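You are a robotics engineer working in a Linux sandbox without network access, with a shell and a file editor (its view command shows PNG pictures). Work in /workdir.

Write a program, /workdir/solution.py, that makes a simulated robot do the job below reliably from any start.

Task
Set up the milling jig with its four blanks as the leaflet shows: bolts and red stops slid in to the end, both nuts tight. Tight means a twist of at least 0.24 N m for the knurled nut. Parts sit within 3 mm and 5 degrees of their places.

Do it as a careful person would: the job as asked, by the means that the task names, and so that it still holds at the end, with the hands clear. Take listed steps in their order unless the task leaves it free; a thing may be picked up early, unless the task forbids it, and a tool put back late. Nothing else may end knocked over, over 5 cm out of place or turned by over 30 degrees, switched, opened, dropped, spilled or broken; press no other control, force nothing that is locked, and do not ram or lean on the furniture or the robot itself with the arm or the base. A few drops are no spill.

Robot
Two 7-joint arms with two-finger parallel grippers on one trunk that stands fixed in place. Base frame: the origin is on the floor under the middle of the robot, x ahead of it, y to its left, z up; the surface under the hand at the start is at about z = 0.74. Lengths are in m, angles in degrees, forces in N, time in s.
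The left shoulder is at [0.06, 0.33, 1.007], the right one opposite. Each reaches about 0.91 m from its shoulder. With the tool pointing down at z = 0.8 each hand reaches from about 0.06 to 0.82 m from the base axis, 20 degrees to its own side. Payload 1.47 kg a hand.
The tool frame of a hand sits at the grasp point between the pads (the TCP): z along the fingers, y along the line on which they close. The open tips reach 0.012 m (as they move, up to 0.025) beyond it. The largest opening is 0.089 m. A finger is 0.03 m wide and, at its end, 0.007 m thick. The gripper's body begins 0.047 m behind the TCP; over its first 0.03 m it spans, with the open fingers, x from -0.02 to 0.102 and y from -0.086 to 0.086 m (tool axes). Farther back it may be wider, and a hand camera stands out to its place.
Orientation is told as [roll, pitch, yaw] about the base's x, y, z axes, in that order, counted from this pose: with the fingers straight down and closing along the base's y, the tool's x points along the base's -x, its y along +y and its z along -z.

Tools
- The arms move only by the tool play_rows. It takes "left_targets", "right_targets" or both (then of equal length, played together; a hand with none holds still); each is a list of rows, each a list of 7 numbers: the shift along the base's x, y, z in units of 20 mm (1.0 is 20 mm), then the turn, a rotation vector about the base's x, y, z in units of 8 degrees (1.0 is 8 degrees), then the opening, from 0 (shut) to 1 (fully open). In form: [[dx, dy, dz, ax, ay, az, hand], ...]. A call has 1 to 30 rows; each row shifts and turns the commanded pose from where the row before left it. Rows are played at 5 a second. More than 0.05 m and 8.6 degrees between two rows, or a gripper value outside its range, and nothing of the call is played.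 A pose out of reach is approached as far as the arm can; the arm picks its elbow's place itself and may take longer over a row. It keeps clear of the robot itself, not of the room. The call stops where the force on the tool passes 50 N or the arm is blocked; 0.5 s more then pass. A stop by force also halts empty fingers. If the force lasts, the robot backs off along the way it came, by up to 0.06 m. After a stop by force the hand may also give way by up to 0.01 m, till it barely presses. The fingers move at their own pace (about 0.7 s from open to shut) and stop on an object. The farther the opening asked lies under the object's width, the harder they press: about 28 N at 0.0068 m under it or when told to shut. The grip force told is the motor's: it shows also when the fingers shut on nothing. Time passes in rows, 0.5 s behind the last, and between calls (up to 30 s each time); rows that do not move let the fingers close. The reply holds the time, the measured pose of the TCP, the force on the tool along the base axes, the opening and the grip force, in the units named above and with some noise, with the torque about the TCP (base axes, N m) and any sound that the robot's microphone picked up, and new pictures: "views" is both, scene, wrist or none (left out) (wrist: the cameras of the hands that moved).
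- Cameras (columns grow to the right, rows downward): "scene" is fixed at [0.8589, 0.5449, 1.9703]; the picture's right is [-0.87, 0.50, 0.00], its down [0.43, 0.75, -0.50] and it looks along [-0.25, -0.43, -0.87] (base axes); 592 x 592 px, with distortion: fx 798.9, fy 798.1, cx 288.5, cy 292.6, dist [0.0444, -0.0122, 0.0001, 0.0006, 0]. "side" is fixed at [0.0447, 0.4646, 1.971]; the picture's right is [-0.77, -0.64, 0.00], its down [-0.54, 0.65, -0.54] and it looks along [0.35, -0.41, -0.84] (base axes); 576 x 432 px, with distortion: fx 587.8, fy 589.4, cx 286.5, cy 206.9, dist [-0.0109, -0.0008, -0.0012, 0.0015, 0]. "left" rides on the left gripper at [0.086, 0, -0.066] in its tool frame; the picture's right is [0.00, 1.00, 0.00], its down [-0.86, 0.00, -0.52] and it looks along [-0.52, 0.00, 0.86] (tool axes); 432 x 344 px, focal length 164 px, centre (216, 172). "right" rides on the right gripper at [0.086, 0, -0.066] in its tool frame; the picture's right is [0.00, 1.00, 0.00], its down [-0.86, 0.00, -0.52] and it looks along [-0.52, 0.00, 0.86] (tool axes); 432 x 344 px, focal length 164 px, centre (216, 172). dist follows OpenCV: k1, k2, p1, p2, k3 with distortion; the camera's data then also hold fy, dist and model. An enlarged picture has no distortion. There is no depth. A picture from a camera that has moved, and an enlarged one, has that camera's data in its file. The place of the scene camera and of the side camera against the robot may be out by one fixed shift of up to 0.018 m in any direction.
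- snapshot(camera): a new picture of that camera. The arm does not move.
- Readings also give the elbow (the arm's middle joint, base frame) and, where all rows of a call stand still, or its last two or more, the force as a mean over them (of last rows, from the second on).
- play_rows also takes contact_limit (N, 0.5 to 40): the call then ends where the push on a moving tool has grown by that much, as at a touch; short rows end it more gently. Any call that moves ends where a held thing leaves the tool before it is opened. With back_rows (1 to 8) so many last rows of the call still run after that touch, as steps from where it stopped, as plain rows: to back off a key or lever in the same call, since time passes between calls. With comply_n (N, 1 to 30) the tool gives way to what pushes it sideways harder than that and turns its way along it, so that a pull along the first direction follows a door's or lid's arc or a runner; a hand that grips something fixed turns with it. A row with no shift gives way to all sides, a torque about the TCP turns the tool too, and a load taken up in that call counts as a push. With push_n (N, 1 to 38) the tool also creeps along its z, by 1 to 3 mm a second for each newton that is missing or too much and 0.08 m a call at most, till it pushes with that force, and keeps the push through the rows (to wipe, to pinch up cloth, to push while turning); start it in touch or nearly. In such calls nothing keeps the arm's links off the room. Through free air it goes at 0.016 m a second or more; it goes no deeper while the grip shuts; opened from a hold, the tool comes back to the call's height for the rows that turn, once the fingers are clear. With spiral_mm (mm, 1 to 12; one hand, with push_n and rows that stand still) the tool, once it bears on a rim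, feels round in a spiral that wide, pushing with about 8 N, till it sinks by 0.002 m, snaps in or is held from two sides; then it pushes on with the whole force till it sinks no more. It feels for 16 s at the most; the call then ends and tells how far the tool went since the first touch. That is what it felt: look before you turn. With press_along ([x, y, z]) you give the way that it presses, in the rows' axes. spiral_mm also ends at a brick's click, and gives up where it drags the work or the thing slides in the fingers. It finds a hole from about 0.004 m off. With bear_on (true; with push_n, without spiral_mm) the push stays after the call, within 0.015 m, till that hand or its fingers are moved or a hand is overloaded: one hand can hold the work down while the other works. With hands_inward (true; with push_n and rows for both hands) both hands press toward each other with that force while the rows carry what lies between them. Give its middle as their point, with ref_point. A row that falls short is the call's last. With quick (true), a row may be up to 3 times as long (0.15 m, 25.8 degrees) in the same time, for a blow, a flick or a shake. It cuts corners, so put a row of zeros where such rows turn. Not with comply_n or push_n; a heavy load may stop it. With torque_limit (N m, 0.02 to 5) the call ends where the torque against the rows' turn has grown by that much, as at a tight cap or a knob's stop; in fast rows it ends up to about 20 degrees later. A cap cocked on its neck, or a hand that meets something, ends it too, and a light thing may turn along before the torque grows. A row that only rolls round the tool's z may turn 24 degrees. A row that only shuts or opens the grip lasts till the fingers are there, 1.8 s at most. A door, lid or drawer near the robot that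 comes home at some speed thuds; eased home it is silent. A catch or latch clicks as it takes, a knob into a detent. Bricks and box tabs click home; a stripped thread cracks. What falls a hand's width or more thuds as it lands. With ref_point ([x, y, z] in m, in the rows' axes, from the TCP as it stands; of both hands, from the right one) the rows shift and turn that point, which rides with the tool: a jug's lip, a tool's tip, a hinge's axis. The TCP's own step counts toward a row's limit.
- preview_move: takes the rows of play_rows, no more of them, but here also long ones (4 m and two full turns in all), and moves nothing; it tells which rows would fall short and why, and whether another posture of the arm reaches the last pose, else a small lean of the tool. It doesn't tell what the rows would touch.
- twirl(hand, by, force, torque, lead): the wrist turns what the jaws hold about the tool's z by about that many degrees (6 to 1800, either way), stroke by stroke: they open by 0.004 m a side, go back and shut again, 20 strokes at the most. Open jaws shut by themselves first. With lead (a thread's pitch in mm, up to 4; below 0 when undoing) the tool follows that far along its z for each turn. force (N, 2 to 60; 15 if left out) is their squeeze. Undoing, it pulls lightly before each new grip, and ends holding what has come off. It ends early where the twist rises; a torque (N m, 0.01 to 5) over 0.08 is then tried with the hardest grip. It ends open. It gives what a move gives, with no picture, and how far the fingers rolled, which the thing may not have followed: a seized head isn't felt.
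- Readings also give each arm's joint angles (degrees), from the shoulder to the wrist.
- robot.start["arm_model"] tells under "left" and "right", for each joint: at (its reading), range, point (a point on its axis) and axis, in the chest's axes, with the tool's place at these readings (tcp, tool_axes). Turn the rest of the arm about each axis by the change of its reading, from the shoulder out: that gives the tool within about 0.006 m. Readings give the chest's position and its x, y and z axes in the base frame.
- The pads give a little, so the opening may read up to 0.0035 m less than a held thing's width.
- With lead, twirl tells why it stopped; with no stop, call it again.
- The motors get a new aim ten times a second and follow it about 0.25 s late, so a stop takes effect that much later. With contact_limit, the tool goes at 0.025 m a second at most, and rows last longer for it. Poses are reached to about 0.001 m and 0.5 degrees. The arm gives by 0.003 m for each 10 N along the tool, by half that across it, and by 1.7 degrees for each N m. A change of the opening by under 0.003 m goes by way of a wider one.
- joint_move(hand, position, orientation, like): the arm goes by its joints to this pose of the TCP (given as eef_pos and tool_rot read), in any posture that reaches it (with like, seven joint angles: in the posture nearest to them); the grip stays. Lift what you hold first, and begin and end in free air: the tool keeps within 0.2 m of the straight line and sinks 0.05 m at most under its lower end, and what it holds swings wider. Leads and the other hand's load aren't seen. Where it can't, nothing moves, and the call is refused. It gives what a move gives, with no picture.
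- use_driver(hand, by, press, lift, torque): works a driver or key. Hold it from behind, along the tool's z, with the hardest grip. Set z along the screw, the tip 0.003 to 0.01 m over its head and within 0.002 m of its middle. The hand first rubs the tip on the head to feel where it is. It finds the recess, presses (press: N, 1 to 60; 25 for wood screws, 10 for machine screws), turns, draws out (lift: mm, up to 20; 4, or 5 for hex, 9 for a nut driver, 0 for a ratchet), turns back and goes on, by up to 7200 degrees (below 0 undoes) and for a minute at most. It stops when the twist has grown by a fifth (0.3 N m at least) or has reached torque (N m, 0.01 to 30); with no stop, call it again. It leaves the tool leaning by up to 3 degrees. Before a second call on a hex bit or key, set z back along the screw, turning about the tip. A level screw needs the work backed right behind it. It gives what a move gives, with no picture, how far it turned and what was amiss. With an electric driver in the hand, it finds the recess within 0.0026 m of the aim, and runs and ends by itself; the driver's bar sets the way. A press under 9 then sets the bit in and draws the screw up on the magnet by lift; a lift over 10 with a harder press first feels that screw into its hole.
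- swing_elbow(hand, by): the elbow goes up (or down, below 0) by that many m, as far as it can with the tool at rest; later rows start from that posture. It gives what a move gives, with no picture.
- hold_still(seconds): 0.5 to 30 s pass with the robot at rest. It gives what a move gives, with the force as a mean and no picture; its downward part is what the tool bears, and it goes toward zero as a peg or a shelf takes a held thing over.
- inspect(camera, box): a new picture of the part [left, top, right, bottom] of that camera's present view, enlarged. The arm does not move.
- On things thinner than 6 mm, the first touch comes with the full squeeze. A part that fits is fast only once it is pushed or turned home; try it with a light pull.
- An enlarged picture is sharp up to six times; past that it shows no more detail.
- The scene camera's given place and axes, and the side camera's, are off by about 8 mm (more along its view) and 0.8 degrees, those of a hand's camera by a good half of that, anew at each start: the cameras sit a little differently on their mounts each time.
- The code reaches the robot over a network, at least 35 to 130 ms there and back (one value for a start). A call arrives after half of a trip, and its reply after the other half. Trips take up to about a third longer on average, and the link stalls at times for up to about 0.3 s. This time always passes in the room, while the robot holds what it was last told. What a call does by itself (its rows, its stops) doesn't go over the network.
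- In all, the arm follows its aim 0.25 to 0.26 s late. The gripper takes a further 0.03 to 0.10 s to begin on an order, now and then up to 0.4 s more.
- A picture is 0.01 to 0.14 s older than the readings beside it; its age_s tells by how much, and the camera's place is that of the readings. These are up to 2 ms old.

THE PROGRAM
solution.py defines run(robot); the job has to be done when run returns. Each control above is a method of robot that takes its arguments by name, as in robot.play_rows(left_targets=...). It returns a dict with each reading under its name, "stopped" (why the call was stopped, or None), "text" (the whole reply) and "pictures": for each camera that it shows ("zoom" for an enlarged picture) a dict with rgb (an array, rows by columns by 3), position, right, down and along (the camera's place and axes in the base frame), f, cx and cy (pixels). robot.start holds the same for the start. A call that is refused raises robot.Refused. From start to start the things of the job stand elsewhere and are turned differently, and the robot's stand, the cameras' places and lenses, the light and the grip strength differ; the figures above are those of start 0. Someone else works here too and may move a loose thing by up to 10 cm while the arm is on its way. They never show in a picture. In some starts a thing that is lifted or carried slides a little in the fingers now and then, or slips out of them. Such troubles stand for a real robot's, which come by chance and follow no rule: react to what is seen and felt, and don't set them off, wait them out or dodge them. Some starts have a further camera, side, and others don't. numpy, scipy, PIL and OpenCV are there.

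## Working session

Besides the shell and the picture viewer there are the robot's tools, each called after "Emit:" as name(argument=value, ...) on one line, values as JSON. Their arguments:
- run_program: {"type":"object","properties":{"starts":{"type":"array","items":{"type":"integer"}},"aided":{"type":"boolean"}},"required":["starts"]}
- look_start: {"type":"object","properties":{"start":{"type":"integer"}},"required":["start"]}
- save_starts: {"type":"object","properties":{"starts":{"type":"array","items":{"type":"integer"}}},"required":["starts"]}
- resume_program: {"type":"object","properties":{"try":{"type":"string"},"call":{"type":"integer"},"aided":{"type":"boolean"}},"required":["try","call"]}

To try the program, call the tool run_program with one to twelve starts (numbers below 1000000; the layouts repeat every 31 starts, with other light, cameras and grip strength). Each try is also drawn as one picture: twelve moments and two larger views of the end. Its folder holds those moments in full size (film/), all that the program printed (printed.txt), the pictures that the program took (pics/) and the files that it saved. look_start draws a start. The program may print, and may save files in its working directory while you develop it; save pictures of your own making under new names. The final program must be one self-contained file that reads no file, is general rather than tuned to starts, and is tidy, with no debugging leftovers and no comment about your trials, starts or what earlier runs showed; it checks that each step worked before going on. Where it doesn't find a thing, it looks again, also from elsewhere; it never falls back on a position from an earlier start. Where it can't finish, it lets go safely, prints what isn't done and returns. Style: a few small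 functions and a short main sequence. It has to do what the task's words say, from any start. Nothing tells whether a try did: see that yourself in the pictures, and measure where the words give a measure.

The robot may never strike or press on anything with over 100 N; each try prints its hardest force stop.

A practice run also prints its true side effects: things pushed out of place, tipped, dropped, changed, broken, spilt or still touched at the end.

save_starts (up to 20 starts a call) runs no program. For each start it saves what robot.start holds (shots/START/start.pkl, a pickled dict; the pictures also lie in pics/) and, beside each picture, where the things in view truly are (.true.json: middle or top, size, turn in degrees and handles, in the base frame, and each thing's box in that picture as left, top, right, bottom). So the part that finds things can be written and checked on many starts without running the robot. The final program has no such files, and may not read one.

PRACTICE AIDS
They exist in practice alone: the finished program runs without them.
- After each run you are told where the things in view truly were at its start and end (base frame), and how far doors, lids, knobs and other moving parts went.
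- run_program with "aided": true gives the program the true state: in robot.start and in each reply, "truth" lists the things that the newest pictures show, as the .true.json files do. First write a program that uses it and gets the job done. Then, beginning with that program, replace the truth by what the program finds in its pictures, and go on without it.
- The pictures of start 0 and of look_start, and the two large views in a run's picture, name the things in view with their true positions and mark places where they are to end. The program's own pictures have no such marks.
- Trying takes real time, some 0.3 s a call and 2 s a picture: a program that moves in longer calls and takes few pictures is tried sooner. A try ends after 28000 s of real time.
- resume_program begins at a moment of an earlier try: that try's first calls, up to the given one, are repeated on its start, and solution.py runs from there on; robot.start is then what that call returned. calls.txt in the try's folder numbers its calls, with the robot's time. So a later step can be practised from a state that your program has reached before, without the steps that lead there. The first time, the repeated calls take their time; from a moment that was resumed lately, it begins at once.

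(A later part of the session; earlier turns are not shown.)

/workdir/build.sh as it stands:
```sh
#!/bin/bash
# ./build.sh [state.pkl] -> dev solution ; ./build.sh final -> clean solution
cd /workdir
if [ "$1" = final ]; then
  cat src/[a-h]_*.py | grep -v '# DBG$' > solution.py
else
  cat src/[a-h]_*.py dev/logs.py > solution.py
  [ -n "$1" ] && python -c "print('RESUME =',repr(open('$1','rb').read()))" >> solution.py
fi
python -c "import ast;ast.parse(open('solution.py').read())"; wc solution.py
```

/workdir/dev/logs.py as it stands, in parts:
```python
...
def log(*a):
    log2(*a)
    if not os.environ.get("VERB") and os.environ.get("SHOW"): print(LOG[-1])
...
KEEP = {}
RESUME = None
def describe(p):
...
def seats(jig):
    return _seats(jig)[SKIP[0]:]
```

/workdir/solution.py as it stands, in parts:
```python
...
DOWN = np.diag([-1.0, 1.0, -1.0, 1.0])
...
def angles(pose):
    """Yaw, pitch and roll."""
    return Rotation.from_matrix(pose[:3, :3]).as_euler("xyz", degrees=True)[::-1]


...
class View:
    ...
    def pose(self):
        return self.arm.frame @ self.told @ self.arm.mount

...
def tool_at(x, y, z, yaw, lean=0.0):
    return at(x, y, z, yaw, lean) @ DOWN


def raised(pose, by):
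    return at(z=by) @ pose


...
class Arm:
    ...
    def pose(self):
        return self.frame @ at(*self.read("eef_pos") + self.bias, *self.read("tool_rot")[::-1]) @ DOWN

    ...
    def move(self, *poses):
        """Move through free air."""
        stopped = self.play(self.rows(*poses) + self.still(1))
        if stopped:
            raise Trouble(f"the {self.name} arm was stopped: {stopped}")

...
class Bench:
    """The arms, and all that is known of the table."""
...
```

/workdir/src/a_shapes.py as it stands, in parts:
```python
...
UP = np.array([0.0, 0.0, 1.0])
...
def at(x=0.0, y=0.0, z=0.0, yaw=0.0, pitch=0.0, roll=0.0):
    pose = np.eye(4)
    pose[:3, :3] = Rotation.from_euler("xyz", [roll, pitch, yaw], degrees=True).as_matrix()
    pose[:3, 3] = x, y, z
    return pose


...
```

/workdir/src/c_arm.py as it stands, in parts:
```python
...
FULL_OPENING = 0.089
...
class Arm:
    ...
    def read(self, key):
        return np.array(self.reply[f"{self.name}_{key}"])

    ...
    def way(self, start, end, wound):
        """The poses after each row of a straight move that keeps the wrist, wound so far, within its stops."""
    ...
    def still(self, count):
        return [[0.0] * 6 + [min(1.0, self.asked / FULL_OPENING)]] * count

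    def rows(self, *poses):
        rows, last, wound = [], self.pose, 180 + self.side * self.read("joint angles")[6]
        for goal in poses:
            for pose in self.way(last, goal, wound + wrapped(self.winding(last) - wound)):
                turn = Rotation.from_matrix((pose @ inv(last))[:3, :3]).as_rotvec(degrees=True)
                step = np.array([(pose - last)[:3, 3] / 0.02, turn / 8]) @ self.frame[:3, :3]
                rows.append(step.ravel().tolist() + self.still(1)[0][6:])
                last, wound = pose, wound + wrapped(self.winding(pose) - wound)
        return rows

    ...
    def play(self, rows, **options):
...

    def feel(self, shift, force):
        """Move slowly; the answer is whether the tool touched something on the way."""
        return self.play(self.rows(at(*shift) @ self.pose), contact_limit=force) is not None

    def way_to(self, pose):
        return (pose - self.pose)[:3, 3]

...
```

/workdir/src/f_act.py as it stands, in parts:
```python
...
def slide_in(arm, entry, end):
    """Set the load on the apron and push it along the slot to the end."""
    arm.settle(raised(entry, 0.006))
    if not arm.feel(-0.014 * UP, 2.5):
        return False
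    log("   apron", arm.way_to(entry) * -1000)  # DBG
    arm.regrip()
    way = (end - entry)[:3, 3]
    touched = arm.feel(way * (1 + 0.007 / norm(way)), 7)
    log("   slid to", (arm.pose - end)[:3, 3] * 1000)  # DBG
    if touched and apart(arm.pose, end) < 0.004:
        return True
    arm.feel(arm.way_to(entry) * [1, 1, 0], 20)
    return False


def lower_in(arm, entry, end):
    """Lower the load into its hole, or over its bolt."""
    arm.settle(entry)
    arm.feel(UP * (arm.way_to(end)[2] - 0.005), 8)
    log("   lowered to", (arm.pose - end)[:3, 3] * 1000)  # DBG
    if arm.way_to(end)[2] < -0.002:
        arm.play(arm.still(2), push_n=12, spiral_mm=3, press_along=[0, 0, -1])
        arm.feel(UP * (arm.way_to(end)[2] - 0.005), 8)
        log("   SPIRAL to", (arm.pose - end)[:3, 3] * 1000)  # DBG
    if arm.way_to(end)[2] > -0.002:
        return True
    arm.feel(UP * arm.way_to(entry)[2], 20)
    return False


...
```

```bash
cd /workdir && python - <<'EOF'
def sub(f,a,b,n=1):
    s=open(f).read(); assert s.count(a)>=1,(f,a); open(f,'w').write(s.replace(a,b) if n==0 else s.replace(a,b,n))
sub('src/c_arm.py','''    def feel(self, shift, force):
        """Move slowly; the answer is whether the tool touched something on the way."""
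        return self.play(self.rows(at(*shift) @ self.pose), contact_limit=force) is not None
''','''    def nudge(self, shift, turn=(0, 0, 0)):
        """The row for a small shift and turn."""
        step = np.array([np.divide(shift, 0.02), np.divide(turn, 8)]) @ self.frame[:3, :3]
        return step.ravel().tolist() + [min(1.0, self.asked / FULL_OPENING)]

    def feel(self, shift, force, **options):
        """Move slowly, and more so at both ends; the answer is whether the tool touched something."""
        count = int(norm(shift) / 0.0015) + 1
        marks = [mark for mark in range(count + 1) if mark <= 6 or mark >= count - 7 or mark % 20 == 0]
        rows = [self.nudge(shift * step / count) for step in np.diff(marks)]
        return self.play(rows, contact_limit=force, **options) is not None
''')
sub('src/c_arm.py','''        return [[0.0] * 6 + [min(1.0, self.asked / FULL_OPENING)]] * count
''','''        return [self.nudge((0, 0, 0))] * count
''')
sub('src/c_arm.py','''                step = np.array([(pose - last)[:3, 3] / 0.02, turn / 8]) @ self.frame[:3, :3]
                rows.append(step.ravel().tolist() + self.still(1)[0][6:])
''','''                rows.append(self.nudge((pose - last)[:3, 3], turn))
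''')
sub('src/f_act.py','''    touched = arm.feel(way * (1 + 0.007 / norm(way)), 7)
''','''    touched = arm.feel(way * (1 + 0.006 / norm(way)), 8, push_n=3, press_along=[0, 0, -1])
''')
sub('src/f_act.py','''    arm.feel(UP * (arm.way_to(end)[2] - 0.005), 8)
    log("   lowered to", (arm.pose - end)[:3, 3] * 1000)  # DBG
    if arm.way_to(end)[2] < -0.002:
        arm.play(arm.still(2), push_n=12, spiral_mm=3, press_along=[0, 0, -1])
        arm.feel(UP * (arm.way_to(end)[2] - 0.005), 8)
        log("   SPIRAL to", (arm.pose - end)[:3, 3] * 1000)  # DBG
    if arm.way_to(end)[2] > -0.002:
        return True
''','''    for attempt in range(3):
        if attempt == 2:
            arm.play(arm.still(2), push_n=12, spiral_mm=3, press_along=[0, 0, -1])
            log("   SPIRAL to", (arm.pose - end)[:3, 3] * 1000)  # DBG
        arm.feel(UP * (arm.way_to(end)[2] - 0.005), 14)
        log("   lowered to", (arm.pose - end)[:3, 3] * 1000)  # DBG
        if arm.way_to(end)[2] > -0.002:
            return True
''')
EOF
ls runs/013_start1/state*; grep -n "inspect" runs/013_start1/calls.txt | sed -n 6,14p | cut -c1-150
```

```text
runs/013_start1/state_00073.1.pkl
runs/013_start1/state_00126.8.pkl
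runs/013_start1/state_00169.2.pkl
runs/013_start1/state_00195.7.pkl
runs/013_start1/state_00220.3.pkl
runs/013_start1/state_00249.7.pkl
runs/013_start1/state_00273.4.pkl
runs/013_start1/state_00292.5.pkl
runs/013_start1/state_00316.4.pkl
runs/013_start1/state_00323.4.pkl
runs/013_start1/state_00341.8.pkl
runs/013_start1/state_00364.4.pkl
runs/013_start1/state_00386.2.pkl
runs/013_start1/state_00428.5.pkl
runs/013_start1/state_00451.7.pkl
runs/013_start1/state_00474.6.pkl
runs/013_start1/state_00496.2.pkl
runs/013_start1/state_00520.4.pkl
runs/013_start1/state_00541.2.pkl
runs/013_start1/state_00558.3.pkl
runs/013_start1/state_00578.5.pkl
runs/013_start1/state_00779.9.pkl
39:39 68.7 s inspect
46:46 98.8 s inspect
56:56 112.9 s inspect
66:66 126.8 s inspect
70:70 131.9 s inspect
78:78 144.1 s inspect
86:86 155.1 s inspect
96:96 169.3 s inspect
100:100 174.9 s inspect
```

```bash
cd /workdir && sed -i 's/return _seats(jig)\[SKIP\[0\]:\]/return _seats(jig)[SKIP[0]:LIMIT]/; s/^RESUME = None/RESUME = LIMIT = None/' dev/logs.py && sed -i 's|^fi$|  [ -n "$2" ] \&\& echo "LIMIT = $2" >> solution.py\nfi|' build.sh && ./build.sh runs/013_start1/state_00126.8.pkl 6 && tail -c 100 solution.py; ls runs | tail -2; head -3 runs/013_start1/calls.txt
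```

```text
 1480  8547 82960 solution.py
4h\x0f\x89C\x18\xd5d\xe3y\xf2\x91Q?@\xc59\xc6D9M\xbfUak\xda\xfdE5?\x94t\x94bt\x94et\x94.'
LIMIT = 6
012_start1
013_start1
1 3.5 s play_rows
2 6.9 s play_rows
3 7.0 s snapshot
```

Emit:
resume_program(try="013_start1", call=66)

```text
start 1: the program ran to its end; ended at 376 s after 152 calls; force stops 0; side effects: none; picture: runs/014_start1/film.png
truly, at the start (base frame, m): bronze liner middle [0.293, 0.4, 0.757], turned 17.0 degrees; flanged blank middle [0.662, 0.146, 0.771], turned -23.0 degrees; bronze liner middle [0.432, 0.446, 0.757], turned -71.0 degrees; flanged blank middle [0.72, 0.577, 0.771], turned 94.0 degrees; bronze liner middle [0.412, 0.091, 0.757], turned 123.0 degrees; flanged blank middle [0.765, 0.481, 0.771], turned -164.0 degrees; bronze liner middle [0.463, 0.337, 0.757], turned 46.0 degrees; flanged blank middle [0.675, 0.292, 0.771], turned -59.0 degrees; slot bolt middle [0.685, -0.188, 0.79], turned -66.0 degrees; slot stop middle [0.663, -0.034, 0.76], turned 164.0 degrees; bridge clamp middle [0.421, -0.099, 0.747], turned -180.0 degrees; thick washer middle [0.654, -0.279, 0.744], turned -142.0 degrees; slot bolt middle [0.621, -0.182, 0.79], turned -99.0 degrees; slot stop middle [0.788, -0.228, 0.76], turned 63.0 degrees; bridge clamp middle [0.6, -0.257, 0.747], turned 85.0 degrees; thick washer middle [0.545, -0.306, 0.744], turned 159.0 degrees
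truly, at the end (base frame, m): bronze liner middle [0.293, 0.4, 0.757], turned 17.0 degrees; flanged blank middle [0.662, 0.146, 0.771], turned -23.0 degrees; bronze liner middle [0.432, 0.446, 0.757], turned -71.0 degrees; flanged blank middle [0.72, 0.577, 0.771], turned 94.0 degrees; bronze liner middle [0.591, -0.085, 0.777], turned 114.0 degrees; flanged blank middle [0.765, 0.481, 0.771], turned -164.0 degrees; bronze liner middle [0.463, 0.337, 0.757], turned 46.0 degrees; flanged blank middle [0.675, 0.292, 0.771], turned -59.0 degrees; slot bolt middle [0.59, -0.04, 0.81], turned -90.0 degrees; slot stop middle [0.554, 0.14, 0.78], turned -91.0 degrees; bridge clamp middle [0.421, -0.099, 0.747], turned -180.0 degrees; thick washer middle [0.654, -0.279, 0.744], turned -142.0 degrees; slot bolt middle [0.59, 0.14, 0.81], turned -90.0 degrees; slot stop middle [0.554, -0.039, 0.78], turned -90.0 degrees; bridge clamp middle [0.6, -0.257, 0.747], turned 85.0 degrees; thick washer middle [0.545, -0.306, 0.744], turned 159.0 degrees
The jig is set up.
```

```bash
cd /workdir; python dev/brief.py 014;  grep -v "fit \|pic d\|gone" runs/014_start1/log.txt | grep -A6 apron | cut -c1-230
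```

```text
== 014_start1
   0 bolt   r r7.0 L0 w10 s0 |m 0.0,0.4 1d q0.75 |h -0.6,0.2,0.0 -1,0,0 q0.70/0.64/0.56 j0.5 q0.80 apr -1.8,0.4,0.1 sli -72.9,1.6,0.6 |h -2.5,-0.1,0.7 1,2,0 q0.53/0.52/0.57 j0.4 q0.81 apr -1.1,0.6,-0.8 sli -72.9,1.2,0.0 |h -2.2,0.2,0.4 1,2,0 q0.48/0.51/0.54 j0.5 q0.82 apr 0.4,-0.2,-1.0 sli 0.2,0.1,-0.9 |m 0.1,-0.2 -6d q0.67
 190 stop   r r6.3 L0 w11 s0 |m 0.1,-0.2 -0d q0.71 |h -0.2,0.1,-0.0 1,0,0 q0.57/0.49/0.44 j0.3 q0.85 apr 0.4,0.5,0.0 sli -44.8,1.0,-0.4 |h -0.4,0.0,0.0 0,0,0 q0.54/0.49/0.43 j0.5 q0.86 apr -1.5,0.1,-0.3 sli 1.3,-0.2,-0.4 |m -0.2,-0.7 -2d q0.61
 234 stop   r r7.0 L36 w16 s5 ASIDE |m 0.3,-0.4 0d q0.62 |h -0.3,0.8,0.0 1,0,0 q0.65/0.49/0.54 set -1.2,1.0,0.3
 261 stop   l r7.0 L0 w11 s0 |m -0.2,1.3 -1d q0.74 |h -0.1,-0.1,0.0 1,0,0 q0.52/0.51/0.46 j0.6 q0.87 apr 0.3,-0.5,0.5 sli -45.3,-1.1,0.3 |h -1.7,-0.0,2.5 -1,0,0 q0.46/0.46/0.39 j0.7 q0.85 apr -0.2,0.0,-2.1 sli 2.3,0.2,-1.9 |m 0.2,1.1 4d q0.64
 309 pin    l r7.0 L0 w16 s0 |m -0.4,-0.1 0d q0.79 |h 0.5,-0.0,0.0 -0,0,-0 q0.66/0.60/0.54 j0.4 q0.89 low 2.2,-1.1,19.7 low 3.7,-2.4,12.2
 343    !! . play_rows {'left_targets': 2, 'push_n': 12, 'spiral_mm': 3, 'press_along': [0, 0, -1]} [550.4  44.7 812.4] [149.6   0.3  -0.1] F [-1.1  0.4  1.4] M [ 0.02 -0.01 -0.03] o 0.0154 j [ 34  29  -5 105   4  46  -3] stopped in row 2 (l
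      
 343    !! | the left tool went since the first touch: [-0.0028, 0.0019, -0.012]
       SPIRAL 0.7,-0.3,0.4 low 0.9,-0.4,0.3 |m -0.7,-0.1 -0d q0.74
 347 liner  l r7.0 L0 w44 s0 |m 0.4,-0.0 0d q0.81 |h -0.4,0.2,-0.0 0,0,0 q0.73/0.69/0.61 j0.5 q0.84 low 0.4,-0.0,0.5 |m -0.2,-0.3 -0d q0.90
end   376  492   17 
  150  163    4    apron [-1.7674  0.4352  0.0604]
  152  164    4       . play_rows {'right_targets': 4} [510.1 -44.7 820.5] [170.5   0.3  -0.1] F [0.2 0.  0.8] M [ 0.01 -0.02 -0.02] o 0.0101 j [ 37  23  -5 112   2  44  41] 
  154  167    5       . play_rows {'right_targets': 16, 'contact_limit': 8, 'push_n': 3, 'press_along': [0, 0, -1]} [517.5 -43.8 821. ] [170.6  -0.    0.1] F [-0.7  1.2  0.8] M [-0.04 -0.04 -0.04] o 0.0098 j [ 37  24  -4 110   2  
  154  167    5    slid to [-72.8648   1.63     0.5557]
  156  170    5       . play_rows {'right_targets': 5, 'contact_limit': 20} [512.3 -45.3 821.1] [170.6   0.1  -0. ] F [0.5 0.5 3.2] M [ 0.   -0.04  0.02] o 0.0098 j [ 37  23  -4 112   2  45  40] 
  158  173    5       . play_rows {'right_targets': 7} [510.  -46.3 944.8] [170.6   0.4  -0.3] F [-0.4 -0.6 -1.2] M [ 0.   -0.01  0.03] o 0.0098 j [ 37  13  -4 104   1  62  41] 
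  159  175    5       . play_rows {'right_targets': 5} [512.5 -44.3 851.2] [170.1   0.4  -0.3] F [ 0.  -0.1 -0.1] M [-0.02 -0.01  0.01] o 0.0098 j [ 36  20  -4 111   2  49  41] 
--
  165  185    6    apron [-1.1133  0.6368 -0.782 ]
  167  187    6       . play_rows {'right_targets': 4} [511.  -44.7 820.5] [168.6   2.2  -0.4] F [-0.7  0.6 -0.2] M [ 0.    0.04 -0.04] o 0.0098 j [ 37  22  -4 114   0  42  44] 
  169  190    6       . play_rows {'right_targets': 16, 'contact_limit': 8, 'push_n': 3, 'press_along': [0, 0, -1]} [518.2 -44.3 821.3] [168.7   1.8   0. ] F [0.5 0.4 1.1] M [-0.08 -0.04  0.  ] o 0.0099 j [ 37  24  -4 112   1  44 
  169  190    6    slid to [-72.9119   1.1502   0.0137]
  170  192    6       . play_rows {'right_targets': 5, 'contact_limit': 20} [511.9 -45.2 820.9] [168.8   1.8  -0.1] F [1.3 0.3 1.3] M [-0.04 -0.05  0.  ] o 0.0099 j [ 37  22  -4 113   1  43  44] 
  172  195    6       . play_rows {'right_targets': 7} [512.1 -44.6 945.9] [169.2   2.1  -0.4] F [ 0.2  0.2 -1. ] M [0.01 0.   0.05] o 0.0099 j [ 37  12  -4 105   0  60  44] 
  174  198    6       . play_rows {'right_targets': 5} [511.4 -45.3 851.2] [169.2   2.1  -0.4] F [ 0.4 -0.1 -1.3] M [0.01 0.   0.02] o 0.0099 j [ 36  19  -3 113   0  46  44] 
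--
  180  209    7    apron [ 0.3713 -0.2022 -0.9881]
  182  211    7       . play_rows {'right_targets': 4} [512.3 -45.7 820.8] [167.4   4.4  -0.5] F [0.1 0.1 0.2] M [0.01 0.01 0.01] o 0.0099 j [ 37  22  -4 116  -2  40  48] 
  187  220    7       . play_rows {'right_targets': 16, 'contact_limit': 8, 'push_n': 3, 'press_along': [0, 0, -1]} [591.1 -45.5 820.7] [167.4   3.9  -0.2] F [ 0.7 -0.1  0.2] M [ 0.   -0.03  0.  ] o 0.0099 j [33 33 -4 97  0 47 42]
  187  220    7    slid to [ 0.1719  0.0814 -0.9356]
  188  222    7       . play_rows {'right_targets': 1} [591.1 -45.6 820.6] [167.4   3.9  -0.2] F [ 0.1  0.  -0.1] M [-0.01 -0.01 -0.01] o 0.0199 j [33 33 -4 97  0 47 42] 
  190  223    7       . play_rows {'right_targets': 5} [590.8 -45.2 911.8] [167.4   4.   -0.3] F [-0.3 -0.2 -0.3] M [0.02 0.01 0.01] o 0.0199 j [33 26 -4 92 -1 59 42] 
  190  225    8    measure bolt [ 0.1233 -0.2464  0.    ] -6 0.6713
--
  211  257    9    apron [0.4421 0.5254 0.0237]
  213  260    9       . play_rows {'right_targets': 4} [489.  135.6 809.5] [-0.6  0.4  0.1] F [ 0.3 -0.2 -0.7] M [-0.02  0.01  0.01] o 0.0117 j [  26   47   30   82  -25   59 -118] 
  215  263    9       . play_rows {'right_targets': 15, 'contact_limit': 8, 'push_n': 3, 'press_along': [0, 0, -1]} [494.8 136.2 809.3] [-0.6  0.4  0. ] F [-0.1 -0.8  0. ] M [-0.01  0.04  0.01] o 0.0117 j [  26   48   30   80  -25
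  215  263    9    slid to [-44.7572   1.0253  -0.3798]
  216  265    9       . play_rows {'right_targets': 5, 'contact_limit': 20} [488.8 135.8 809.5] [-0.6  0.4  0.1] F [0.8 0.  0.1] M [ 0.01  0.02 -0.04] o 0.0117 j [  26   47   30   82  -25   59 -118] 
  218  268    9       . play_rows {'right_targets': 7} [488.6 135.6 935.3] [-0.6  0.2 -0.4] F [ 1.5  0.  -1.3] M [-0.02  0.05 -0.02] o 0.0117 j [  26   39   33   72  -21   75 -121] 
  220  270    9       . play_rows {'right_targets': 5} [489.  135.1 838.6] [-0.6  0.4  0. ] F [ 0.1  0.1 -0.8] M [-0.01 -0.02  0.03] o 0.0117 j [  25   44   31   80  -24   62 -119] 
--
  225  279    9    apron [-1.4933  0.1286 -0.2591]
  226  281    9       . play_rows {'right_targets': 4} [487.2 134.8 809.8] [-0.6  0.4  0. ] F [ 0.2  1.1 -0.4] M [ 0.02 -0.01 -0.01] o 0.0117 j [  26   46   30   82  -25   59 -118] 
  231  287    9       . play_rows {'right_targets': 15, 'contact_limit': 8, 'push_n': 3, 'press_along': [0, 0, -1]} [540.6 135.  809.5] [-0.5  0.6 -0.2] F [-0.3  0.5  0. ] M [-0.02 -0.01 -0.05] o 0.0117 j [  27   55   29   66  -25
  231  287    9    slid to [ 1.3061 -0.1781 -0.3916]
  233  289    9       . play_rows {'right_targets': 1} [540.6 135.  809.5] [-0.5  0.6 -0.2] F [ 0.2 -0.2  0.6] M [-0.03  0.   -0.01] o 0.0218 j [  27   55   29   66  -25   66 -123] 
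  234  290    9       . play_rows {'right_targets': 5} [540.3 135.2 910.9] [-0.5  0.6 -0.2] F [-0.3  0.5  1.1] M [0.01 0.01 0.  ] o 0.0218 j [  28   50   30   58  -23   78 -125] 
  234  291   10    measure stop [-0.2092 -0.6821  0.    ] -1.869 0.6063
--
  287  360   13    apron [ 0.3286 -0.4673  0.4738]
  289  362   13       . play_rows {'left_targets': 4} [488.3 -44.5 809.8] [-0.9  0.  -0.1] F [-0.8  0.5  0.2] M [-0.07  0.01  0.  ] o 0.0117 j [  23   31   20  104  -13   47 -131] 
  291  365   13       . play_rows {'left_targets': 15, 'contact_limit': 8, 'push_n': 3, 'press_along': [0, 0, -1]} [493.8 -45.5 809.8] [-1.   0.2  0. ] F [-0.8  0.2  0.5] M [0.   0.   0.01] o 0.0117 j [  23   32   20  103  -14   4
  291  365   13    slid to [-45.2732  -1.1145   0.2888]
  292  367   13       . play_rows {'left_targets': 4, 'contact_limit': 20} [488.4 -44.8 810. ] [-1.1  0.  -0.1] F [-0.4 -0.4  2.7] M [-0.02 -0.07  0.  ] o 0.0117 j [  23   31   20  104  -14   48 -131] 
  294  369   13       . play_rows {'left_targets': 7} [488.5 -44.5 933.5] [-0.6  0.2  0. ] F [ 0.6  0.3 -0.6] M [-0.03  0.02  0.01] o 0.0117 j [  21   22   24   96   -9   64 -134] 
  296  372   13       . play_rows {'left_targets': 5} [488.2 -46.1 840.4] [-0.6  0.2  0. ] F [ 0.3 -0.7 -0.6] M [0.01 0.02 0.  ] o 0.0117 j [  21   28   22  102  -13   52 -131] 
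--
  300  379   14    apron [-0.221   0.0474 -2.1442]
  302  382   14       . play_rows {'left_targets': 4} [486.  -44.3 809.7] [-0.1 -0.1 -0. ] F [-0.6  0.  -0.2] M [ 0.02 -0.02 -0.02] o 0.0117 j [  22   31   21  105  -14   47 -130] 
  306  389   14       . play_rows {'left_targets': 15, 'contact_limit': 8, 'push_n': 3, 'press_along': [0, 0, -1]} [539.5 -44.4 810.1] [-0.1  0.1 -0. ] F [-0.4 -0.7  0.5] M [-0.04 -0.06  0.  ] o 0.0117 j [  21   38   20   92  -15 
  306  389   14    slid to [ 2.279   0.1908 -1.8798]
  308  390   14       . play_rows {'left_targets': 1} [539.5 -44.4 810.1] [-0.1  0.1 -0. ] F [-0.6  0.2  0.9] M [-0.01 -0.03  0.02] o 0.0216 j [  21   38   20   92  -15   53 -133] 
  309  392   14       . play_rows {'left_targets': 5} [538.8 -44.7 910.7] [-0.2  0.1 -0. ] F [0.3 0.6 0.1] M [0.   0.01 0.01] o 0.0216 j [  20   31   23   86  -12   65 -135] 
  309  393   14    measure stop [0.2322 1.0971 0.    ] 3.581 0.638
```

```bash
cd /workdir && grep -v "fit \|pic d\|gone" runs/014_start1/log.txt | awk '$1>=320 && $1<=347' | cut -c1-250;  grep -v "fit \|pic d\|gone" runs/014_start1/log.txt | grep -B7 apron | cut -c1-200
```

```text
  320  406   15       . play_rows {'left_targets': 14, 'contact_limit': 4} [ 460.7 -194.6  791.5] [129.9   0.2   0.2] F [ 0.5 -0.1 -0.4] M [ 0.03 -0.02  0.  ] o 0.0257 j [51 48  2 76 -1 56  3] 
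  322  408   15       . play_rows {'left_targets': 2} [ 461.7 -191.9  792.6] [129.9  -0.3   0. ] F [-0.2 -0.4 -0.4] M [ 0.01 -0.01 -0.01] o 0.0257 j [51 48  2 76 -1 57  3] 
  322  408   15       . play_rows {'left_targets': 1} [ 462.  -193.1  792.1] [129.9  -0.3   0. ] F [-0.8 -0.1  0. ] M [ 0.   -0.02  0.02] o 0.0257 j [51 48  2 75 -1 57  3] 
  322  408   15    settled [-0.4767  0.4421  0.0902]
  323  409   15       . play_rows {'left_targets': 1} [ 461.9 -193.1  792.1] [129.9  -0.2  -0.4] F [0.  0.3 0.1] M [0.01 0.03 0.02] o 0.0154 j [51 48  1 76 -2 57  3] 
  326  414   15       . play_rows {'left_targets': 13} [551.5  45.8 936.9] [149.8  -0.2  -0.2] F [-0.4 -0.9 -1.4] M [0.   0.   0.01] o 0.0154 j [34 20 -5 96  2 64 -2] 
  328  416   15       . play_rows {'left_targets': 3} [549.5  44.7 865.3] [149.7  -0.2  -0.2] F [-0.1 -0.4 -1.5] M [-0.01  0.01  0.  ] o 0.0154 j [ 34  24  -4 102   2  54  -2] 
  328  417   15    hold pin [ 0.5057 -0.0452  0.    ] [-0.  0. -0.] [0.6578 0.6002 0.5414]
  328  417   15    jig [-0.2683  0.2768 -0.1636] 0.05643 0.8922
  329  420   15       . play_rows {'left_targets': 2} [551.3  44.2 836.7] [150.3   0.1  -0.6] F [ 0.2  0.  -0.7] M [-0.01  0.03  0.  ] o 0.0154 j [ 34  27  -4 104   2  50  -1] 
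  330  421   15       . play_rows {'left_targets': 1} [548.5  44.8 835.2] [149.7   0.   -0.6] F [ 1.   0.8 -0.4] M [-0.02  0.03 -0.01] o 0.0154 j [ 34  26  -4 104   2  50  -1] 
  331  422   15       . play_rows {'left_targets': 1} [549.7  45.5 836.6] [149.7   0.   -0.6] F [ 0.8  0.4 -1. ] M [ 0.02  0.03 -0.02] o 0.0154 j [ 34  26  -4 104   2  50  -2] 
  331  422   15    settled [-0.0566 -0.4928 -0.6428]
  333  425   15       . play_rows {'left_targets': 14, 'contact_limit': 14} [551.8  43.9 831.7] [149.7   0.5  -0.5] F [1.2 0.9 0.9] M [ 0.04 -0.05 -0.01] o 0.0154 j [ 35  27  -6 104   3  49  -2] stopped in row 8 (left hand): TOUCH
  333  425   15    lowered to [ 2.1662 -1.106  19.7465]
  335  429   15       . play_rows {'left_targets': 14, 'contact_limit': 14} [553.3  42.6 824.2] [149.7   0.9  -0.6] F [0.4 1.3 1.3] M [ 0.01 -0.09  0.02] o 0.0154 j [ 35  28  -6 104   3  47  -2] stopped in row 9 (left hand): TOUCH
  335  429   15    lowered to [ 3.6848 -2.3983 12.2489]
  343  440   15       . play_rows {'left_targets': 2, 'push_n': 12, 'spiral_mm': 3, 'press_along': [0, 0, -1]} [550.4  44.7 812.4] [149.6   0.3  -0.1] F [-1.1  0.4  1.4] M [ 0.02 -0.01 -0.03] o 0.0154 j [ 34  29  -5 105   4  46  -3] stopped in row 2 
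  343  440   15         | the left tool went since the first touch: [-0.0028, 0.0019, -0.012]
  343  440   15    SPIRAL to [ 0.7283 -0.2678  0.4434]
  344  443   15       . play_rows {'left_targets': 4, 'contact_limit': 14} [550.6  44.6 812.3] [149.6   0.3  -0.1] F [-3.8  2.9  9.1] M [ 0.04  0.14 -0.01] o 0.0154 j [ 34  29  -5 105   4  46  -3] 
  344  443   15    lowered to [ 0.9283 -0.3683  0.3438]
  346  444   15       . play_rows {'left_targets': 1} [550.4  44.7 812.2] [149.6   0.3  -0.1] F [ 0.4  0.5 -0.7] M [0.   0.02 0.01] o 0.0262 j [ 34  29  -5 105   4  46  -3] 
  347  446   15       . play_rows {'left_targets': 5} [550.   45.  906.9] [149.6   0.4  -0.1] F [-0.7  1.1  0.8] M [ 0.04 -0.01 -0.02] o 0.0262 j [ 34  21  -5 100   2  59  -2] 
  347  447   15    measure pin [-0.7415 -0.0553  0.    ] -1.076e-17 0.7359
  347  447   16 PLAN liner  left  room  7.0 from [0.412 0.086] yaw  140 lean  0 w 44 shift 0 psi 174 -> [ 0.59 -0.09] yaw  130 psi 168 
  144  155    4    jig [-0.3611 -0.2259  0.2528] 0.04651 0.7955
  146  157    4       . play_rows {'right_targets': 2} [512.1 -45.7 825.5] [170.4   0.4  -0.8] F [ 0.7  0.1 -0.1] M [0.01 0.04 0.03] o 0.0101 j [ 37  22  -4 112   3  44  40] 
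  147  159    4       . play_rows {'right_targets': 1} [510.7 -45.2 826.7] [170.5   0.3  -0.2] F [-0.1  0.1 -1.3] M [-0.02  0.06  0.02] o 0.0101 j [ 37  22  -5 112   2  45  41] 
  148  160    4       . play_rows {'right_targets': 1} [511.9 -45.  826.5] [170.5   0.3  -0.1] F [-0.4 -0.1 -0.7] M [0.01 0.   0.  ] o 0.0101 j [ 37  23  -5 112   2  45  40] 
  148  161    4       . play_rows {'right_targets': 1} [511.  -45.3 827.2] [170.5   0.3  -0.1] F [ 0.1 -0.1 -1.1] M [ 0.    0.02 -0.01] o 0.0101 j [ 37  22  -5 112   2  45  41] 
  148  161    4    settled [ 0.3642 -0.0317 -0.7595]
  150  163    4       . play_rows {'right_targets': 10, 'contact_limit': 2.5} [509.6 -44.9 820.5] [170.5   0.3  -0.1] F [-0.4 -0.5 -0.8] M [ 0.02 -0.04 -0.03] o 0.0101 j [ 37  23  -5 112   2  44  41] 
  150  163    4    apron [-1.7674  0.4352  0.0604]
--
  159  177    6    hold bolt [-2.4925 -0.0515  0.6878] [1.3197 1.6913 0.3086] [0.531 0.519 0.5687]
  159  177    6    jig [-0.2484 -0.017   0.3158] 0.03395 0.8116
  162  180    6       . play_rows {'right_targets': 2} [512.7 -46.4 826.9] [169.5   2.2  -0.4] F [-0.3  1.4 -0.7] M [ 0.01  0.01 -0.01] o 0.0098 j [ 37  22  -4 114   0  43  43] 
  162  181    6       . play_rows {'right_targets': 1} [511.7 -44.5 826.5] [169.6   2.2  -0.3] F [-0.2 -0.1 -1.7] M [0.03 0.01 0.03] o 0.0098 j [ 37  22  -4 114   0  43  43] 
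  163  182    6       . play_rows {'right_targets': 1} [512.4 -45.6 827.3] [169.    2.1  -0.3] F [ 0.5  0.9 -0.4] M [ 0.02  0.02 -0.04] o 0.0098 j [ 37  22  -4 114   0  43  44] 
  163  182    6    settled [-0.289   0.2667 -0.0171]
  165  185    6       . play_rows {'right_targets': 10, 'contact_limit': 2.5} [511.  -44.7 820.5] [169.1   2.2  -0.4] F [ 0.1 -0.5  0.1] M [ 0.01 -0.02 -0.03] o 0.0098 j [ 37  22  -4 114   0  42  44] 
  165  185    6    apron [-1.1133  0.6368 -0.782 ]
--
  174  200    7    jig [-0.2373 -0.3753  0.1596] 0.02274 0.8163
  176  203    7       . play_rows {'right_targets': 2} [512.8 -45.9 828.7] [167.4   4.4  -0.5] F [-0.2  0.3 -0.4] M [ 0.02 -0.01  0.  ] o 0.0099 j [ 37  21  -4 115  -2  41  48] 
  177  205    7       . play_rows {'right_targets': 1} [512.9 -45.8 826.9] [167.4   4.4  -0.5] F [-0.3  0.  -0.9] M [0.02 0.02 0.  ] o 0.0099 j [ 37  21  -4 115  -2  40  48] 
  178  206    7       . play_rows {'right_targets': 1} [510.9 -45.6 828.4] [167.4   4.4  -0.5] F [-0.4 -0.7 -0.7] M [ 0.01  0.01 -0.02] o 0.0099 j [ 38  21  -4 116  -2  40  48] 
  178  207    7       . play_rows {'right_targets': 1} [512.2 -46.  826.7] [167.3   4.4  -0.5] F [ 0.   0.  -0.2] M [ 0.   -0.01  0.02] o 0.0099 j [ 37  21  -4 115  -2  40  48] 
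  178  207    7    settled [-0.2743  0.5027  0.988 ]
  180  209    7       . play_rows {'right_targets': 10, 'contact_limit': 2.5} [512.3 -45.7 820.7] [167.4   4.4  -0.5] F [ 0.5 -0.4 -0.5] M [-0.03 -0.01 -0.02] o 0.0099 j [ 37  22  -4 116  -2  40  48] 
  180  209    7    apron [ 0.3713 -0.2022 -0.9881]
--
  206  248    9       . play_rows {'right_targets': 21} [489.2 135.  934.1] [ 0.3  0.  -0.2] F [-0.2  0.6  0.3] M [0.   0.03 0.  ] o 0.0117 j [  26   39   33   73  -21   74 -122] 
  208  251    9       . play_rows {'right_targets': 5} [488.4 134.5 839. ] [ 0.3 -0.1 -0.2] F [-0.4  0.1 -0.1] M [-0.01 -0.01  0.01] o 0.0117 j [  26   44   31   81  -24   62 -119] 
  208  252    9    hold stop [-0.1937  0.0606 -0.    ] [0.9117 0.     0.    ] [0.5732 0.4899 0.4384]
  208  252    9    jig [ 0.106  -0.1134  0.2001] 0.1138 0.8451
  209  254    9       . play_rows {'right_targets': 2} [488.6 135.7 815.3] [-0.6  0.4  0.1] F [ 1.3 -0.1 -0.3] M [-0.01 -0.02  0.01] o 0.0117 j [  26   46   30   82  -25   59 -118] 
  209  254    9    settled [-0.0455 -0.5256  0.3761]
  211  257    9       . play_rows {'right_targets': 10, 'contact_limit': 2.5} [489.  135.7 809.7] [-0.6  0.4  0.1] F [ 0.1 -0.2  0.3] M [-0.02  0.02  0.04] o 0.0117 j [  26   47   30   82  -25   59 -1
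  211  257    9    apron [0.4421 0.5254 0.0237]
--
  220  271    9    hold stop [-0.4225  0.0377  0.    ] [0.3182 0.     0.    ] [0.5433 0.4887 0.4264]
  220  271    9    jig [ 0.262  -0.1567  0.3827] 0.124 0.8627
  221  273    9       . play_rows {'right_targets': 2} [487.6 135.7 814.6] [-0.6 -0.3 -0.2] F [ 0.  -0.6  0. ] M [-0.03  0.   -0.03] o 0.0117 j [  26   46   30   82  -25   59 -118] 
  222  274    9       . play_rows {'right_targets': 1} [489.8 134.  816.1] [-0.7  0.5  0. ] F [-0.3 -0.2 -0.4] M [-0.01 -0.01  0.  ] o 0.0117 j [  26   46   31   82  -25   60 -118] 
  223  276    9       . play_rows {'right_targets': 1} [488.1 134.8 817.2] [-0.6  0.4  0. ] F [0.  0.2 0.2] M [ 0.   -0.03 -0.02] o 0.0117 j [  26   46   31   82  -25   60 -118] 
  223  276    9    settled [ 0.1897  0.3749 -1.3401]
  225  279    9       . play_rows {'right_targets': 10, 'contact_limit': 2.5} [486.8 135.3 809.6] [-0.6  0.4  0. ] F [0.  0.  0.8] M [ 0.   -0.04  0.01] o 0.0117 j [  26   46   30   82  -25   59 -118]
  225  279    9    apron [-1.4933  0.1286 -0.2591]
--
  281  352   13    jig [-0.2705  0.5528 -0.1417] -0.1774 0.8729
  283  354   13       . play_rows {'left_targets': 2} [488.4 -44.7 815.6] [-0.9  0.  -0.1] F [ 0.4 -1.2 -0.4] M [-0.03  0.   -0.01] o 0.0117 j [  23   30   20  104  -13   48 -132] 
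  284  355   13       . play_rows {'left_targets': 1} [488.6 -44.7 815.8] [-0.9  0.  -0.1] F [0.2 0.  0.2] M [ 0.   -0.02  0.  ] o 0.0117 j [  23   30   20  104  -13   48 -132] 
  284  357   13       . play_rows {'left_targets': 1} [489.1 -43.3 815.8] [-0.9  0.  -0.1] F [ 0.3 -0.8  0.3] M [0.01 0.   0.01] o 0.0117 j [  23   30   20  104  -13   48 -132] 
  285  358   13       . play_rows {'left_targets': 1} [487.9 -43.8 815.8] [-0.9  0.  -0.1] F [-0.3  0.7 -0.8] M [ 0.03 -0.02  0.  ] o 0.0117 j [  23   30   20  104  -13   48 -132] 
  285  358   13    settled [ 0.1868 -0.3243 -0.3736]
  287  360   13       . play_rows {'left_targets': 10, 'contact_limit': 2.5} [488.4 -44.6 809.9] [-0.9  0.  -0.1] F [0.4 0.4 0.3] M [-0.01 -0.01 -0.04] o 0.0117 j [  23   31   20  104  -13   47 -131] 
  287  360   13    apron [ 0.3286 -0.4673  0.4738]
--
  296  372   13       . play_rows {'left_targets': 5} [488.2 -46.1 840.4] [-0.6  0.2  0. ] F [ 0.3 -0.7 -0.6] M [0.01 0.02 0.  ] o 0.0117 j [  21   28   22  102  -13   52 -131] 
  296  373   13    hold stop [-1.7265 -0.042   2.5244] [-0.7371  0.      0.    ] [0.4585 0.463 0.3892]
  296  373   14    jig [-0.3957  0.4936 -0.1587] -0.128 0.8545
  297  375   14       . play_rows {'left_targets': 2} [484.8 -43.2 818.1] [-0.1 -0.1 -0. ] F [ 0.   0.4 -0.5] M [-0.01  0.03  0.  ] o 0.0117 j [  22   30   22  105  -14   48 -130] 
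  298  376   14       . play_rows {'left_targets': 1} [485.9 -44.2 818.5] [-0.1 -0.1 -0. ] F [-0.4 -0.1 -0.9] M [0.01 0.01 0.01] o 0.0117 j [  22   30   22  104  -14   48 -130] 
  298  376   14    settled [ 0.3474 -0.1328 -0.5556]
  300  379   14       . play_rows {'left_targets': 10, 'contact_limit': 2.5} [486.  -44.3 809.8] [-0.1 -0.1 -0. ] F [0.3 0.2 0.1] M [ 0.03 -0.01 -0.01] o 0.0117 j [  22   31   21  105  -14   47 -130] 
  300  379   14    apron [-0.221   0.0474 -2.1442]
```

```bash
cd /workdir && cat src/[a-h]_*.py dev/logs.py > solution.py && cat >> solution.py <<'EOF'
def run(robot):
    b = Bench(robot); l, a = b.arms
    l.move(l.home)
    a.move(tool_at(0.51, -0.045, 0.95, -170)); a.move(tool_at(0.51, -0.045, 0.93, -170))
    def show(tag): print(tag, (a.pose[:3, 3] * 1000).round(1), angles(a.pose @ DOWN).round(1))
    show("start")
    for k in range(10):
        a.play([a.nudge((-0.008, 0.00025, 0))] + [a.nudge((0.002, 0, 0))] * 4); show("y+%.2f" % (.25 * (k + 1)))
    for k in range(5):
        a.play([a.nudge((0.0015, 0, 0))] * 2); show("x+3")
    for k in range(5):
        a.play([a.nudge((-0.0015, 0, 0))] * 2); show("x-3")
    for k in range(6):
        a.play([a.nudge((0, 0, -0.0015))] * 2); show("z-3")
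    for k in range(6):
        a.play([a.nudge((0, 0, 0.0015))] * 2); show("z+3")
    for k in range(8):
        a.play([a.nudge((0, 0.0004, 0.008))] + [a.nudge((0, 0, -0.002))] * 4); show("zy+%.2f" % (.4 * (k + 1)))
    for k in range(8):
        a.play([a.nudge((0, -0.0004, 0.008))] + [a.nudge((0, 0, -0.002))] * 4); show("zy-%.2f" % (.4 * (k + 1)))
    for k in range(3):
        a.feel(-0.029 * UP, 14); show("feel down"); a.move(raised(a.pose, 0.029)); show("up")
    for k in range(6):
        a.play([a.nudge((0, 0, 0))]); show("still")
EOF
```

```text
(no output)
```

Emit:
run_program(starts=[1], aided=true)

```text
start 1: the program ran to its end; ended at 89 s after 63 calls; force stops 0; side effects: none; picture: runs/015_start1/film.png
truly, at the start (base frame, m): bronze liner middle [0.293, 0.4, 0.757], turned 17.0 degrees; flanged blank middle [0.662, 0.146, 0.771], turned -23.0 degrees; bronze liner middle [0.432, 0.446, 0.757], turned -71.0 degrees; flanged blank middle [0.72, 0.577, 0.771], turned 94.0 degrees; bronze liner middle [0.412, 0.091, 0.757], turned 123.0 degrees; flanged blank middle [0.765, 0.481, 0.771], turned -164.0 degrees; bronze liner middle [0.463, 0.337, 0.757], turned 46.0 degrees; flanged blank middle [0.675, 0.292, 0.771], turned -59.0 degrees; slot bolt middle [0.685, -0.188, 0.79], turned -66.0 degrees; slot stop middle [0.663, -0.034, 0.76], turned 164.0 degrees; bridge clamp middle [0.421, -0.099, 0.747], turned -180.0 degrees; thick washer middle [0.654, -0.279, 0.744], turned -142.0 degrees; slot bolt middle [0.621, -0.182, 0.79], turned -99.0 degrees; slot stop middle [0.788, -0.228, 0.76], turned 63.0 degrees; bridge clamp middle [0.6, -0.257, 0.747], turned 85.0 degrees; thick washer middle [0.545, -0.306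, 0.744], turned 159.0 degrees
truly, at the end (base frame, m): bronze liner middle [0.293, 0.4, 0.757], turned 17.0 degrees; flanged blank middle [0.662, 0.146, 0.771], turned -23.0 degrees; bronze liner middle [0.432, 0.446, 0.757], turned -71.0 degrees; flanged blank middle [0.72, 0.577, 0.771], turned 94.0 degrees; bronze liner middle [0.412, 0.091, 0.757], turned 123.0 degrees; flanged blank middle [0.765, 0.481, 0.771], turned -164.0 degrees; bronze liner middle [0.463, 0.337, 0.757], turned 46.0 degrees; flanged blank middle [0.675, 0.292, 0.771], turned -59.0 degrees; slot bolt middle [0.685, -0.188, 0.79], turned -66.0 degrees; slot stop middle [0.663, -0.034, 0.76], turned 164.0 degrees; bridge clamp middle [0.421, -0.099, 0.747], turned -180.0 degrees; thick washer middle [0.654, -0.279, 0.744], turned -142.0 degrees; slot bolt middle [0.621, -0.182, 0.79], turned -99.0 degrees; slot stop middle [0.788, -0.228, 0.76], turned 63.0 degrees; bridge clamp middle [0.6, -0.257, 0.747], turned 85.0 degrees; thick washer middle [0.545, -0.306, 0.744], turned 159.0 degrees
   -0.1]
y+2.50 [509.6 -44.2 930.3] [-170.     0.3   -0.1]
x+3 [512.1 -44.4 930.6] [-170.     0.3   -0.1]
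x+3 [515.3 -43.8 930.2] [-170.     0.3   -0.1]
x+3 [518.8 -43.9 929.9] [-170.     0.3   -0.1]
x+3 [521.8 -43.9 930.2] [-170.     0.4   -0.1]
x+3 [524.9 -44.5 928.9] [-170.     0.3    0. ]
x-3 [522.3 -43.9 929.8] [-170.     0.3   -0.1]
x-3 [518.8 -43.9 929.6] [-170.     0.4   -0.1]
x-3 [516.  -43.9 929.5] [-170.     0.4   -0.1]
x-3 [512.9 -42.8 929.5] [-170.     0.4   -0.1]
x-3 [508.9 -43.5 929.5] [-170.     0.4   -0.1]
z-3 [509.2 -43.3 927.1] [-170.     0.3   -0.1]
z-3 [509.  -43.5 923.8] [-170.     0.3    0. ]
z-3 [509.1 -43.5 920.3] [-170.     0.3    0. ]
z-3 [509.4 -43.8 917.1] [-170.     0.3    0. ]
z-3 [510.2 -44.5 914.8] [-170.1    0.3   -0.1]
z-3 [510.  -44.4 912.3] [-170.     0.3   -0.1]
z+3 [509.7 -43.7 914.6] [-170.     0.4   -0.1]
z+3 [510.  -43.3 917.8] [-170.     0.4   -0.1]
z+3 [509.7 -43.1 920.7] [-170.     0.4   -0.1]
z+3 [510.2 -44.  923.8] [-170.1    0.4   -0.1]
z+3 [510.2 -44.1 926.9] [-170.     0.4   -0.1]
z+3 [509.9 -44.1 929.5] [-170.     0.4   -0.1]
zy+0.40 [510.4 -43.6 930.2] [-170.     0.3   -0.1]
zy+0.80 [509.9 -43.  929. ] [-170.     0.3   -0.1]
zy+1.20 [509.1 -42.4 929.6] [-170.     0.3   -0.1]
zy+1.60 [509.7 -42.1 930.6] [-170.     0.3   -0.1]
zy+2.00 [509.4 -41.9 930.5] [-170.     0.3   -0.1]
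zy+2.40 [509.5 -41.7 930.4] [-170.     0.3   -0.1]
zy+2.80 [509.9 -40.7 928.9] [-170.     0.3    0. ]
zy+3.20 [509.5 -40.4 929.1] [-170.     0.3    0. ]
zy-0.40 [509.7 -41.  929.1] [-170.     0.3   -0.1]
zy-0.80 [509.3 -41.2 930.2] [-170.     0.4   -0.1]
zy-1.20 [509.7 -41.9 929.8] [-170.     0.3   -0.1]
zy-1.60 [510.1 -42.2 929. ] [-170.     0.3   -0.1]
zy-2.00 [509.9 -42.5 929. ] [-170.     0.3   -0.1]
zy-2.40 [510.3 -43.  929.3] [-170.     0.3   -0.1]
zy-2.80 [509.8 -43.7 930.3] [-170.     0.3   -0.1]
zy-3.20 [510.2 -44.2 929.6] [-170.1    0.3   -0.1]
feel down [510.3 -44.  899.8] [-170.     0.4   -0.1]
up [509.5 -43.8 929.4] [-170.     0.4   -0.1]
feel down [510.2 -44.1 898.9] [-170.     0.3   -0.1]
up [511.  -43.7 928.9] [-170.     0.4   -0.1]
feel down [509.5 -43.6 898.9] [-170.     0.4   -0.1]
up [508.3 -43.3 928.1] [-170.     0.4   -0.1]
still [508.3 -43.3 927.8] [-170.     0.4   -0.1]
still [508.3 -43.4 927.8] [-170.     0.4   -0.1]
still [508.3 -43.4 927.8] [-170.     0.4   -0.1]
still [508.3 -43.4 927.8] [-170.     0.4   -0.1]
still [508.3 -43.4 927.8] [-170.     0.4   -0.1]
still [508.3 -43.4 927.8] [-170.     0.4   -0.1]
```

```bash
cd /workdir && head -12 runs/015_start1/printed.txt; grep "play_rows" runs/015_start1/log.txt | sed -n 4,24p | cut -c1-200
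```

```text
start [510.7 -45.4 929.4] [-170.     0.3    0. ]
y+0.25 [509.3 -45.7 928.7] [-170.     0.3    0. ]
y+0.50 [509.5 -45.8 929.5] [-170.     0.3   -0.1]
y+0.75 [509.6 -45.3 929.5] [-170.1    0.3   -0.1]
y+1.00 [509.5 -45.5 929.7] [-170.1    0.3   -0.1]
y+1.25 [509.5 -44.3 929.5] [-170.     0.3   -0.1]
y+1.50 [509.9 -44.9 930. ] [-170.     0.3   -0.1]
y+1.75 [509.5 -44.3 929.6] [-170.     0.3   -0.1]
y+2.00 [509.9 -43.7 929.5] [-170.     0.3   -0.1]
y+2.25 [509.4 -44.4 929.3] [-170.     0.3   -0.1]
y+2.50 [509.6 -44.2 930.3] [-170.     0.3   -0.1]
x+3 [512.1 -44.4 930.6] [-170.     0.3   -0.1]
   11   10    1       . play_rows {'right_targets': 5} [509.3 -45.7 928.7] [-170.     0.3    0. ] F [-0.3  0.3 -0.2] M [-0.02 -0.02  0.02] o 0.0888 j [ 72  18 -44 106  14  61  12] 
   13   12    1       . play_rows {'right_targets': 5} [509.5 -45.8 929.5] [-170.     0.3   -0.1] F [ 0.1  0.2 -0.2] M [-0.04 -0.03 -0.01] o 0.0888 j [ 74  19 -46 106  15  61  12] 
   14   13    1       . play_rows {'right_targets': 5} [509.6 -45.3 929.5] [-170.1    0.3   -0.1] F [ 0.6 -0.5 -0.5] M [0.02 0.02 0.02] o 0.0888 j [ 74  19 -46 106  15  61  12] 
   16   16    1       . play_rows {'right_targets': 5} [509.5 -45.5 929.7] [-170.1    0.3   -0.1] F [1.3 0.4 0.5] M [-0.02 -0.02  0.  ] o 0.0888 j [ 74  19 -46 106  15  61  12] 
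   18   17    1       . play_rows {'right_targets': 5} [509.5 -44.3 929.5] [-170.     0.3   -0.1] F [ 0.2 -0.5  0.3] M [ 0.01 -0.02  0.01] o 0.0888 j [ 73  19 -46 106  15  61  12] 
   19   18    1       . play_rows {'right_targets': 5} [509.9 -44.9 930. ] [-170.     0.3   -0.1] F [-0.9  0.  -0.1] M [0.01 0.01 0.03] o 0.0888 j [ 73  19 -46 106  15  61  12] 
   21   20    1       . play_rows {'right_targets': 5} [509.5 -44.3 929.6] [-170.     0.3   -0.1] F [ 0.5 -0.3  0. ] M [0.06 0.   0.01] o 0.0888 j [ 73  18 -45 106  15  61  12] 
   22   22    1       . play_rows {'right_targets': 5} [509.9 -43.7 929.5] [-170.     0.3   -0.1] F [-0.4 -0.4 -0.3] M [-0.02  0.02  0.02] o 0.0888 j [ 73  19 -45 106  15  61  12] 
   24   24    1       . play_rows {'right_targets': 5} [509.4 -44.4 929.3] [-170.     0.3   -0.1] F [-0.5 -0.7  0.7] M [0.   0.03 0.01] o 0.0888 j [ 73  18 -45 106  15  61  12] 
   25   25    1       . play_rows {'right_targets': 5} [509.6 -44.2 930.3] [-170.     0.3   -0.1] F [-0.1 -0.6  0.1] M [-0.01 -0.01 -0.01] o 0.0888 j [ 72  18 -45 106  14  61  12] 
   26   26    1       . play_rows {'right_targets': 2} [512.1 -44.4 930.6] [-170.     0.3   -0.1] F [-0.4  0.8 -0.2] M [-0.01 -0.02 -0.01] o 0.0888 j [ 72  19 -45 105  15  62  12] 
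   27   28    1       . play_rows {'right_targets': 2} [515.3 -43.8 930.2] [-170.     0.3   -0.1] F [-0.1  0.8  0.7] M [ 0.01 -0.02  0.  ] o 0.0888 j [ 72  19 -44 105  15  62  12] 
   28   28    1       . play_rows {'right_targets': 2} [518.8 -43.9 929.9] [-170.     0.3   -0.1] F [ 1.1  0.4 -0.2] M [ 0.    0.01 -0.02] o 0.0888 j [ 71  20 -44 104  16  62  11] 
   29   29    1       . play_rows {'right_targets': 2} [521.8 -43.9 930.2] [-170.     0.4   -0.1] F [0.  0.2 0.2] M [ 0.    0.03 -0.01] o 0.0888 j [ 70  21 -44 103  16  62  11] 
   30   30    1       . play_rows {'right_targets': 2} [524.9 -44.5 928.9] [-170.     0.3    0. ] F [-0.3  0.5 -1.1] M [ 0.06  0.02 -0.01] o 0.0888 j [ 70  21 -44 103  16  62  10] 
   31   31    1       . play_rows {'right_targets': 2} [522.3 -43.9 929.8] [-170.     0.3   -0.1] F [-0.4  0.6  0.8] M [-0.02  0.03  0.01] o 0.0888 j [ 72  21 -46 103  17  62  10] 
   32   32    1       . play_rows {'right_targets': 2} [518.8 -43.9 929.6] [-170.     0.4   -0.1] F [-0.1 -0.2  0.7] M [0.02 0.   0.  ] o 0.0888 j [ 72  21 -46 104  16  62  11] 
   33   34    1       . play_rows {'right_targets': 2} [516.  -43.9 929.5] [-170.     0.4   -0.1] F [ 0.  -0.1  0.8] M [-0.02 -0.01  0.01] o 0.0888 j [ 73  20 -46 105  16  62  11] 
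   34   35    1       . play_rows {'right_targets': 2} [512.9 -42.8 929.5] [-170.     0.4   -0.1] F [ 0.   0.5 -0.2] M [0.01 0.   0.01] o 0.0888 j [ 73  20 -46 105  16  62  12] 
   35   36    1       . play_rows {'right_targets': 2} [508.9 -43.5 929.5] [-170.     0.4   -0.1] F [0.1 0.8 0. ] M [-0.01 -0.03 -0.02] o 0.0888 j [ 74  19 -46 106  15  61  12] 
   36   36    1       . play_rows {'right_targets': 2} [509.2 -43.3 927.1] [-170.     0.3   -0.1] F [ 0.6 -0.5  0.5] M [ 0.01 -0.05  0.01] o 0.0888 j [ 74  19 -46 106  15  61  12] 
```

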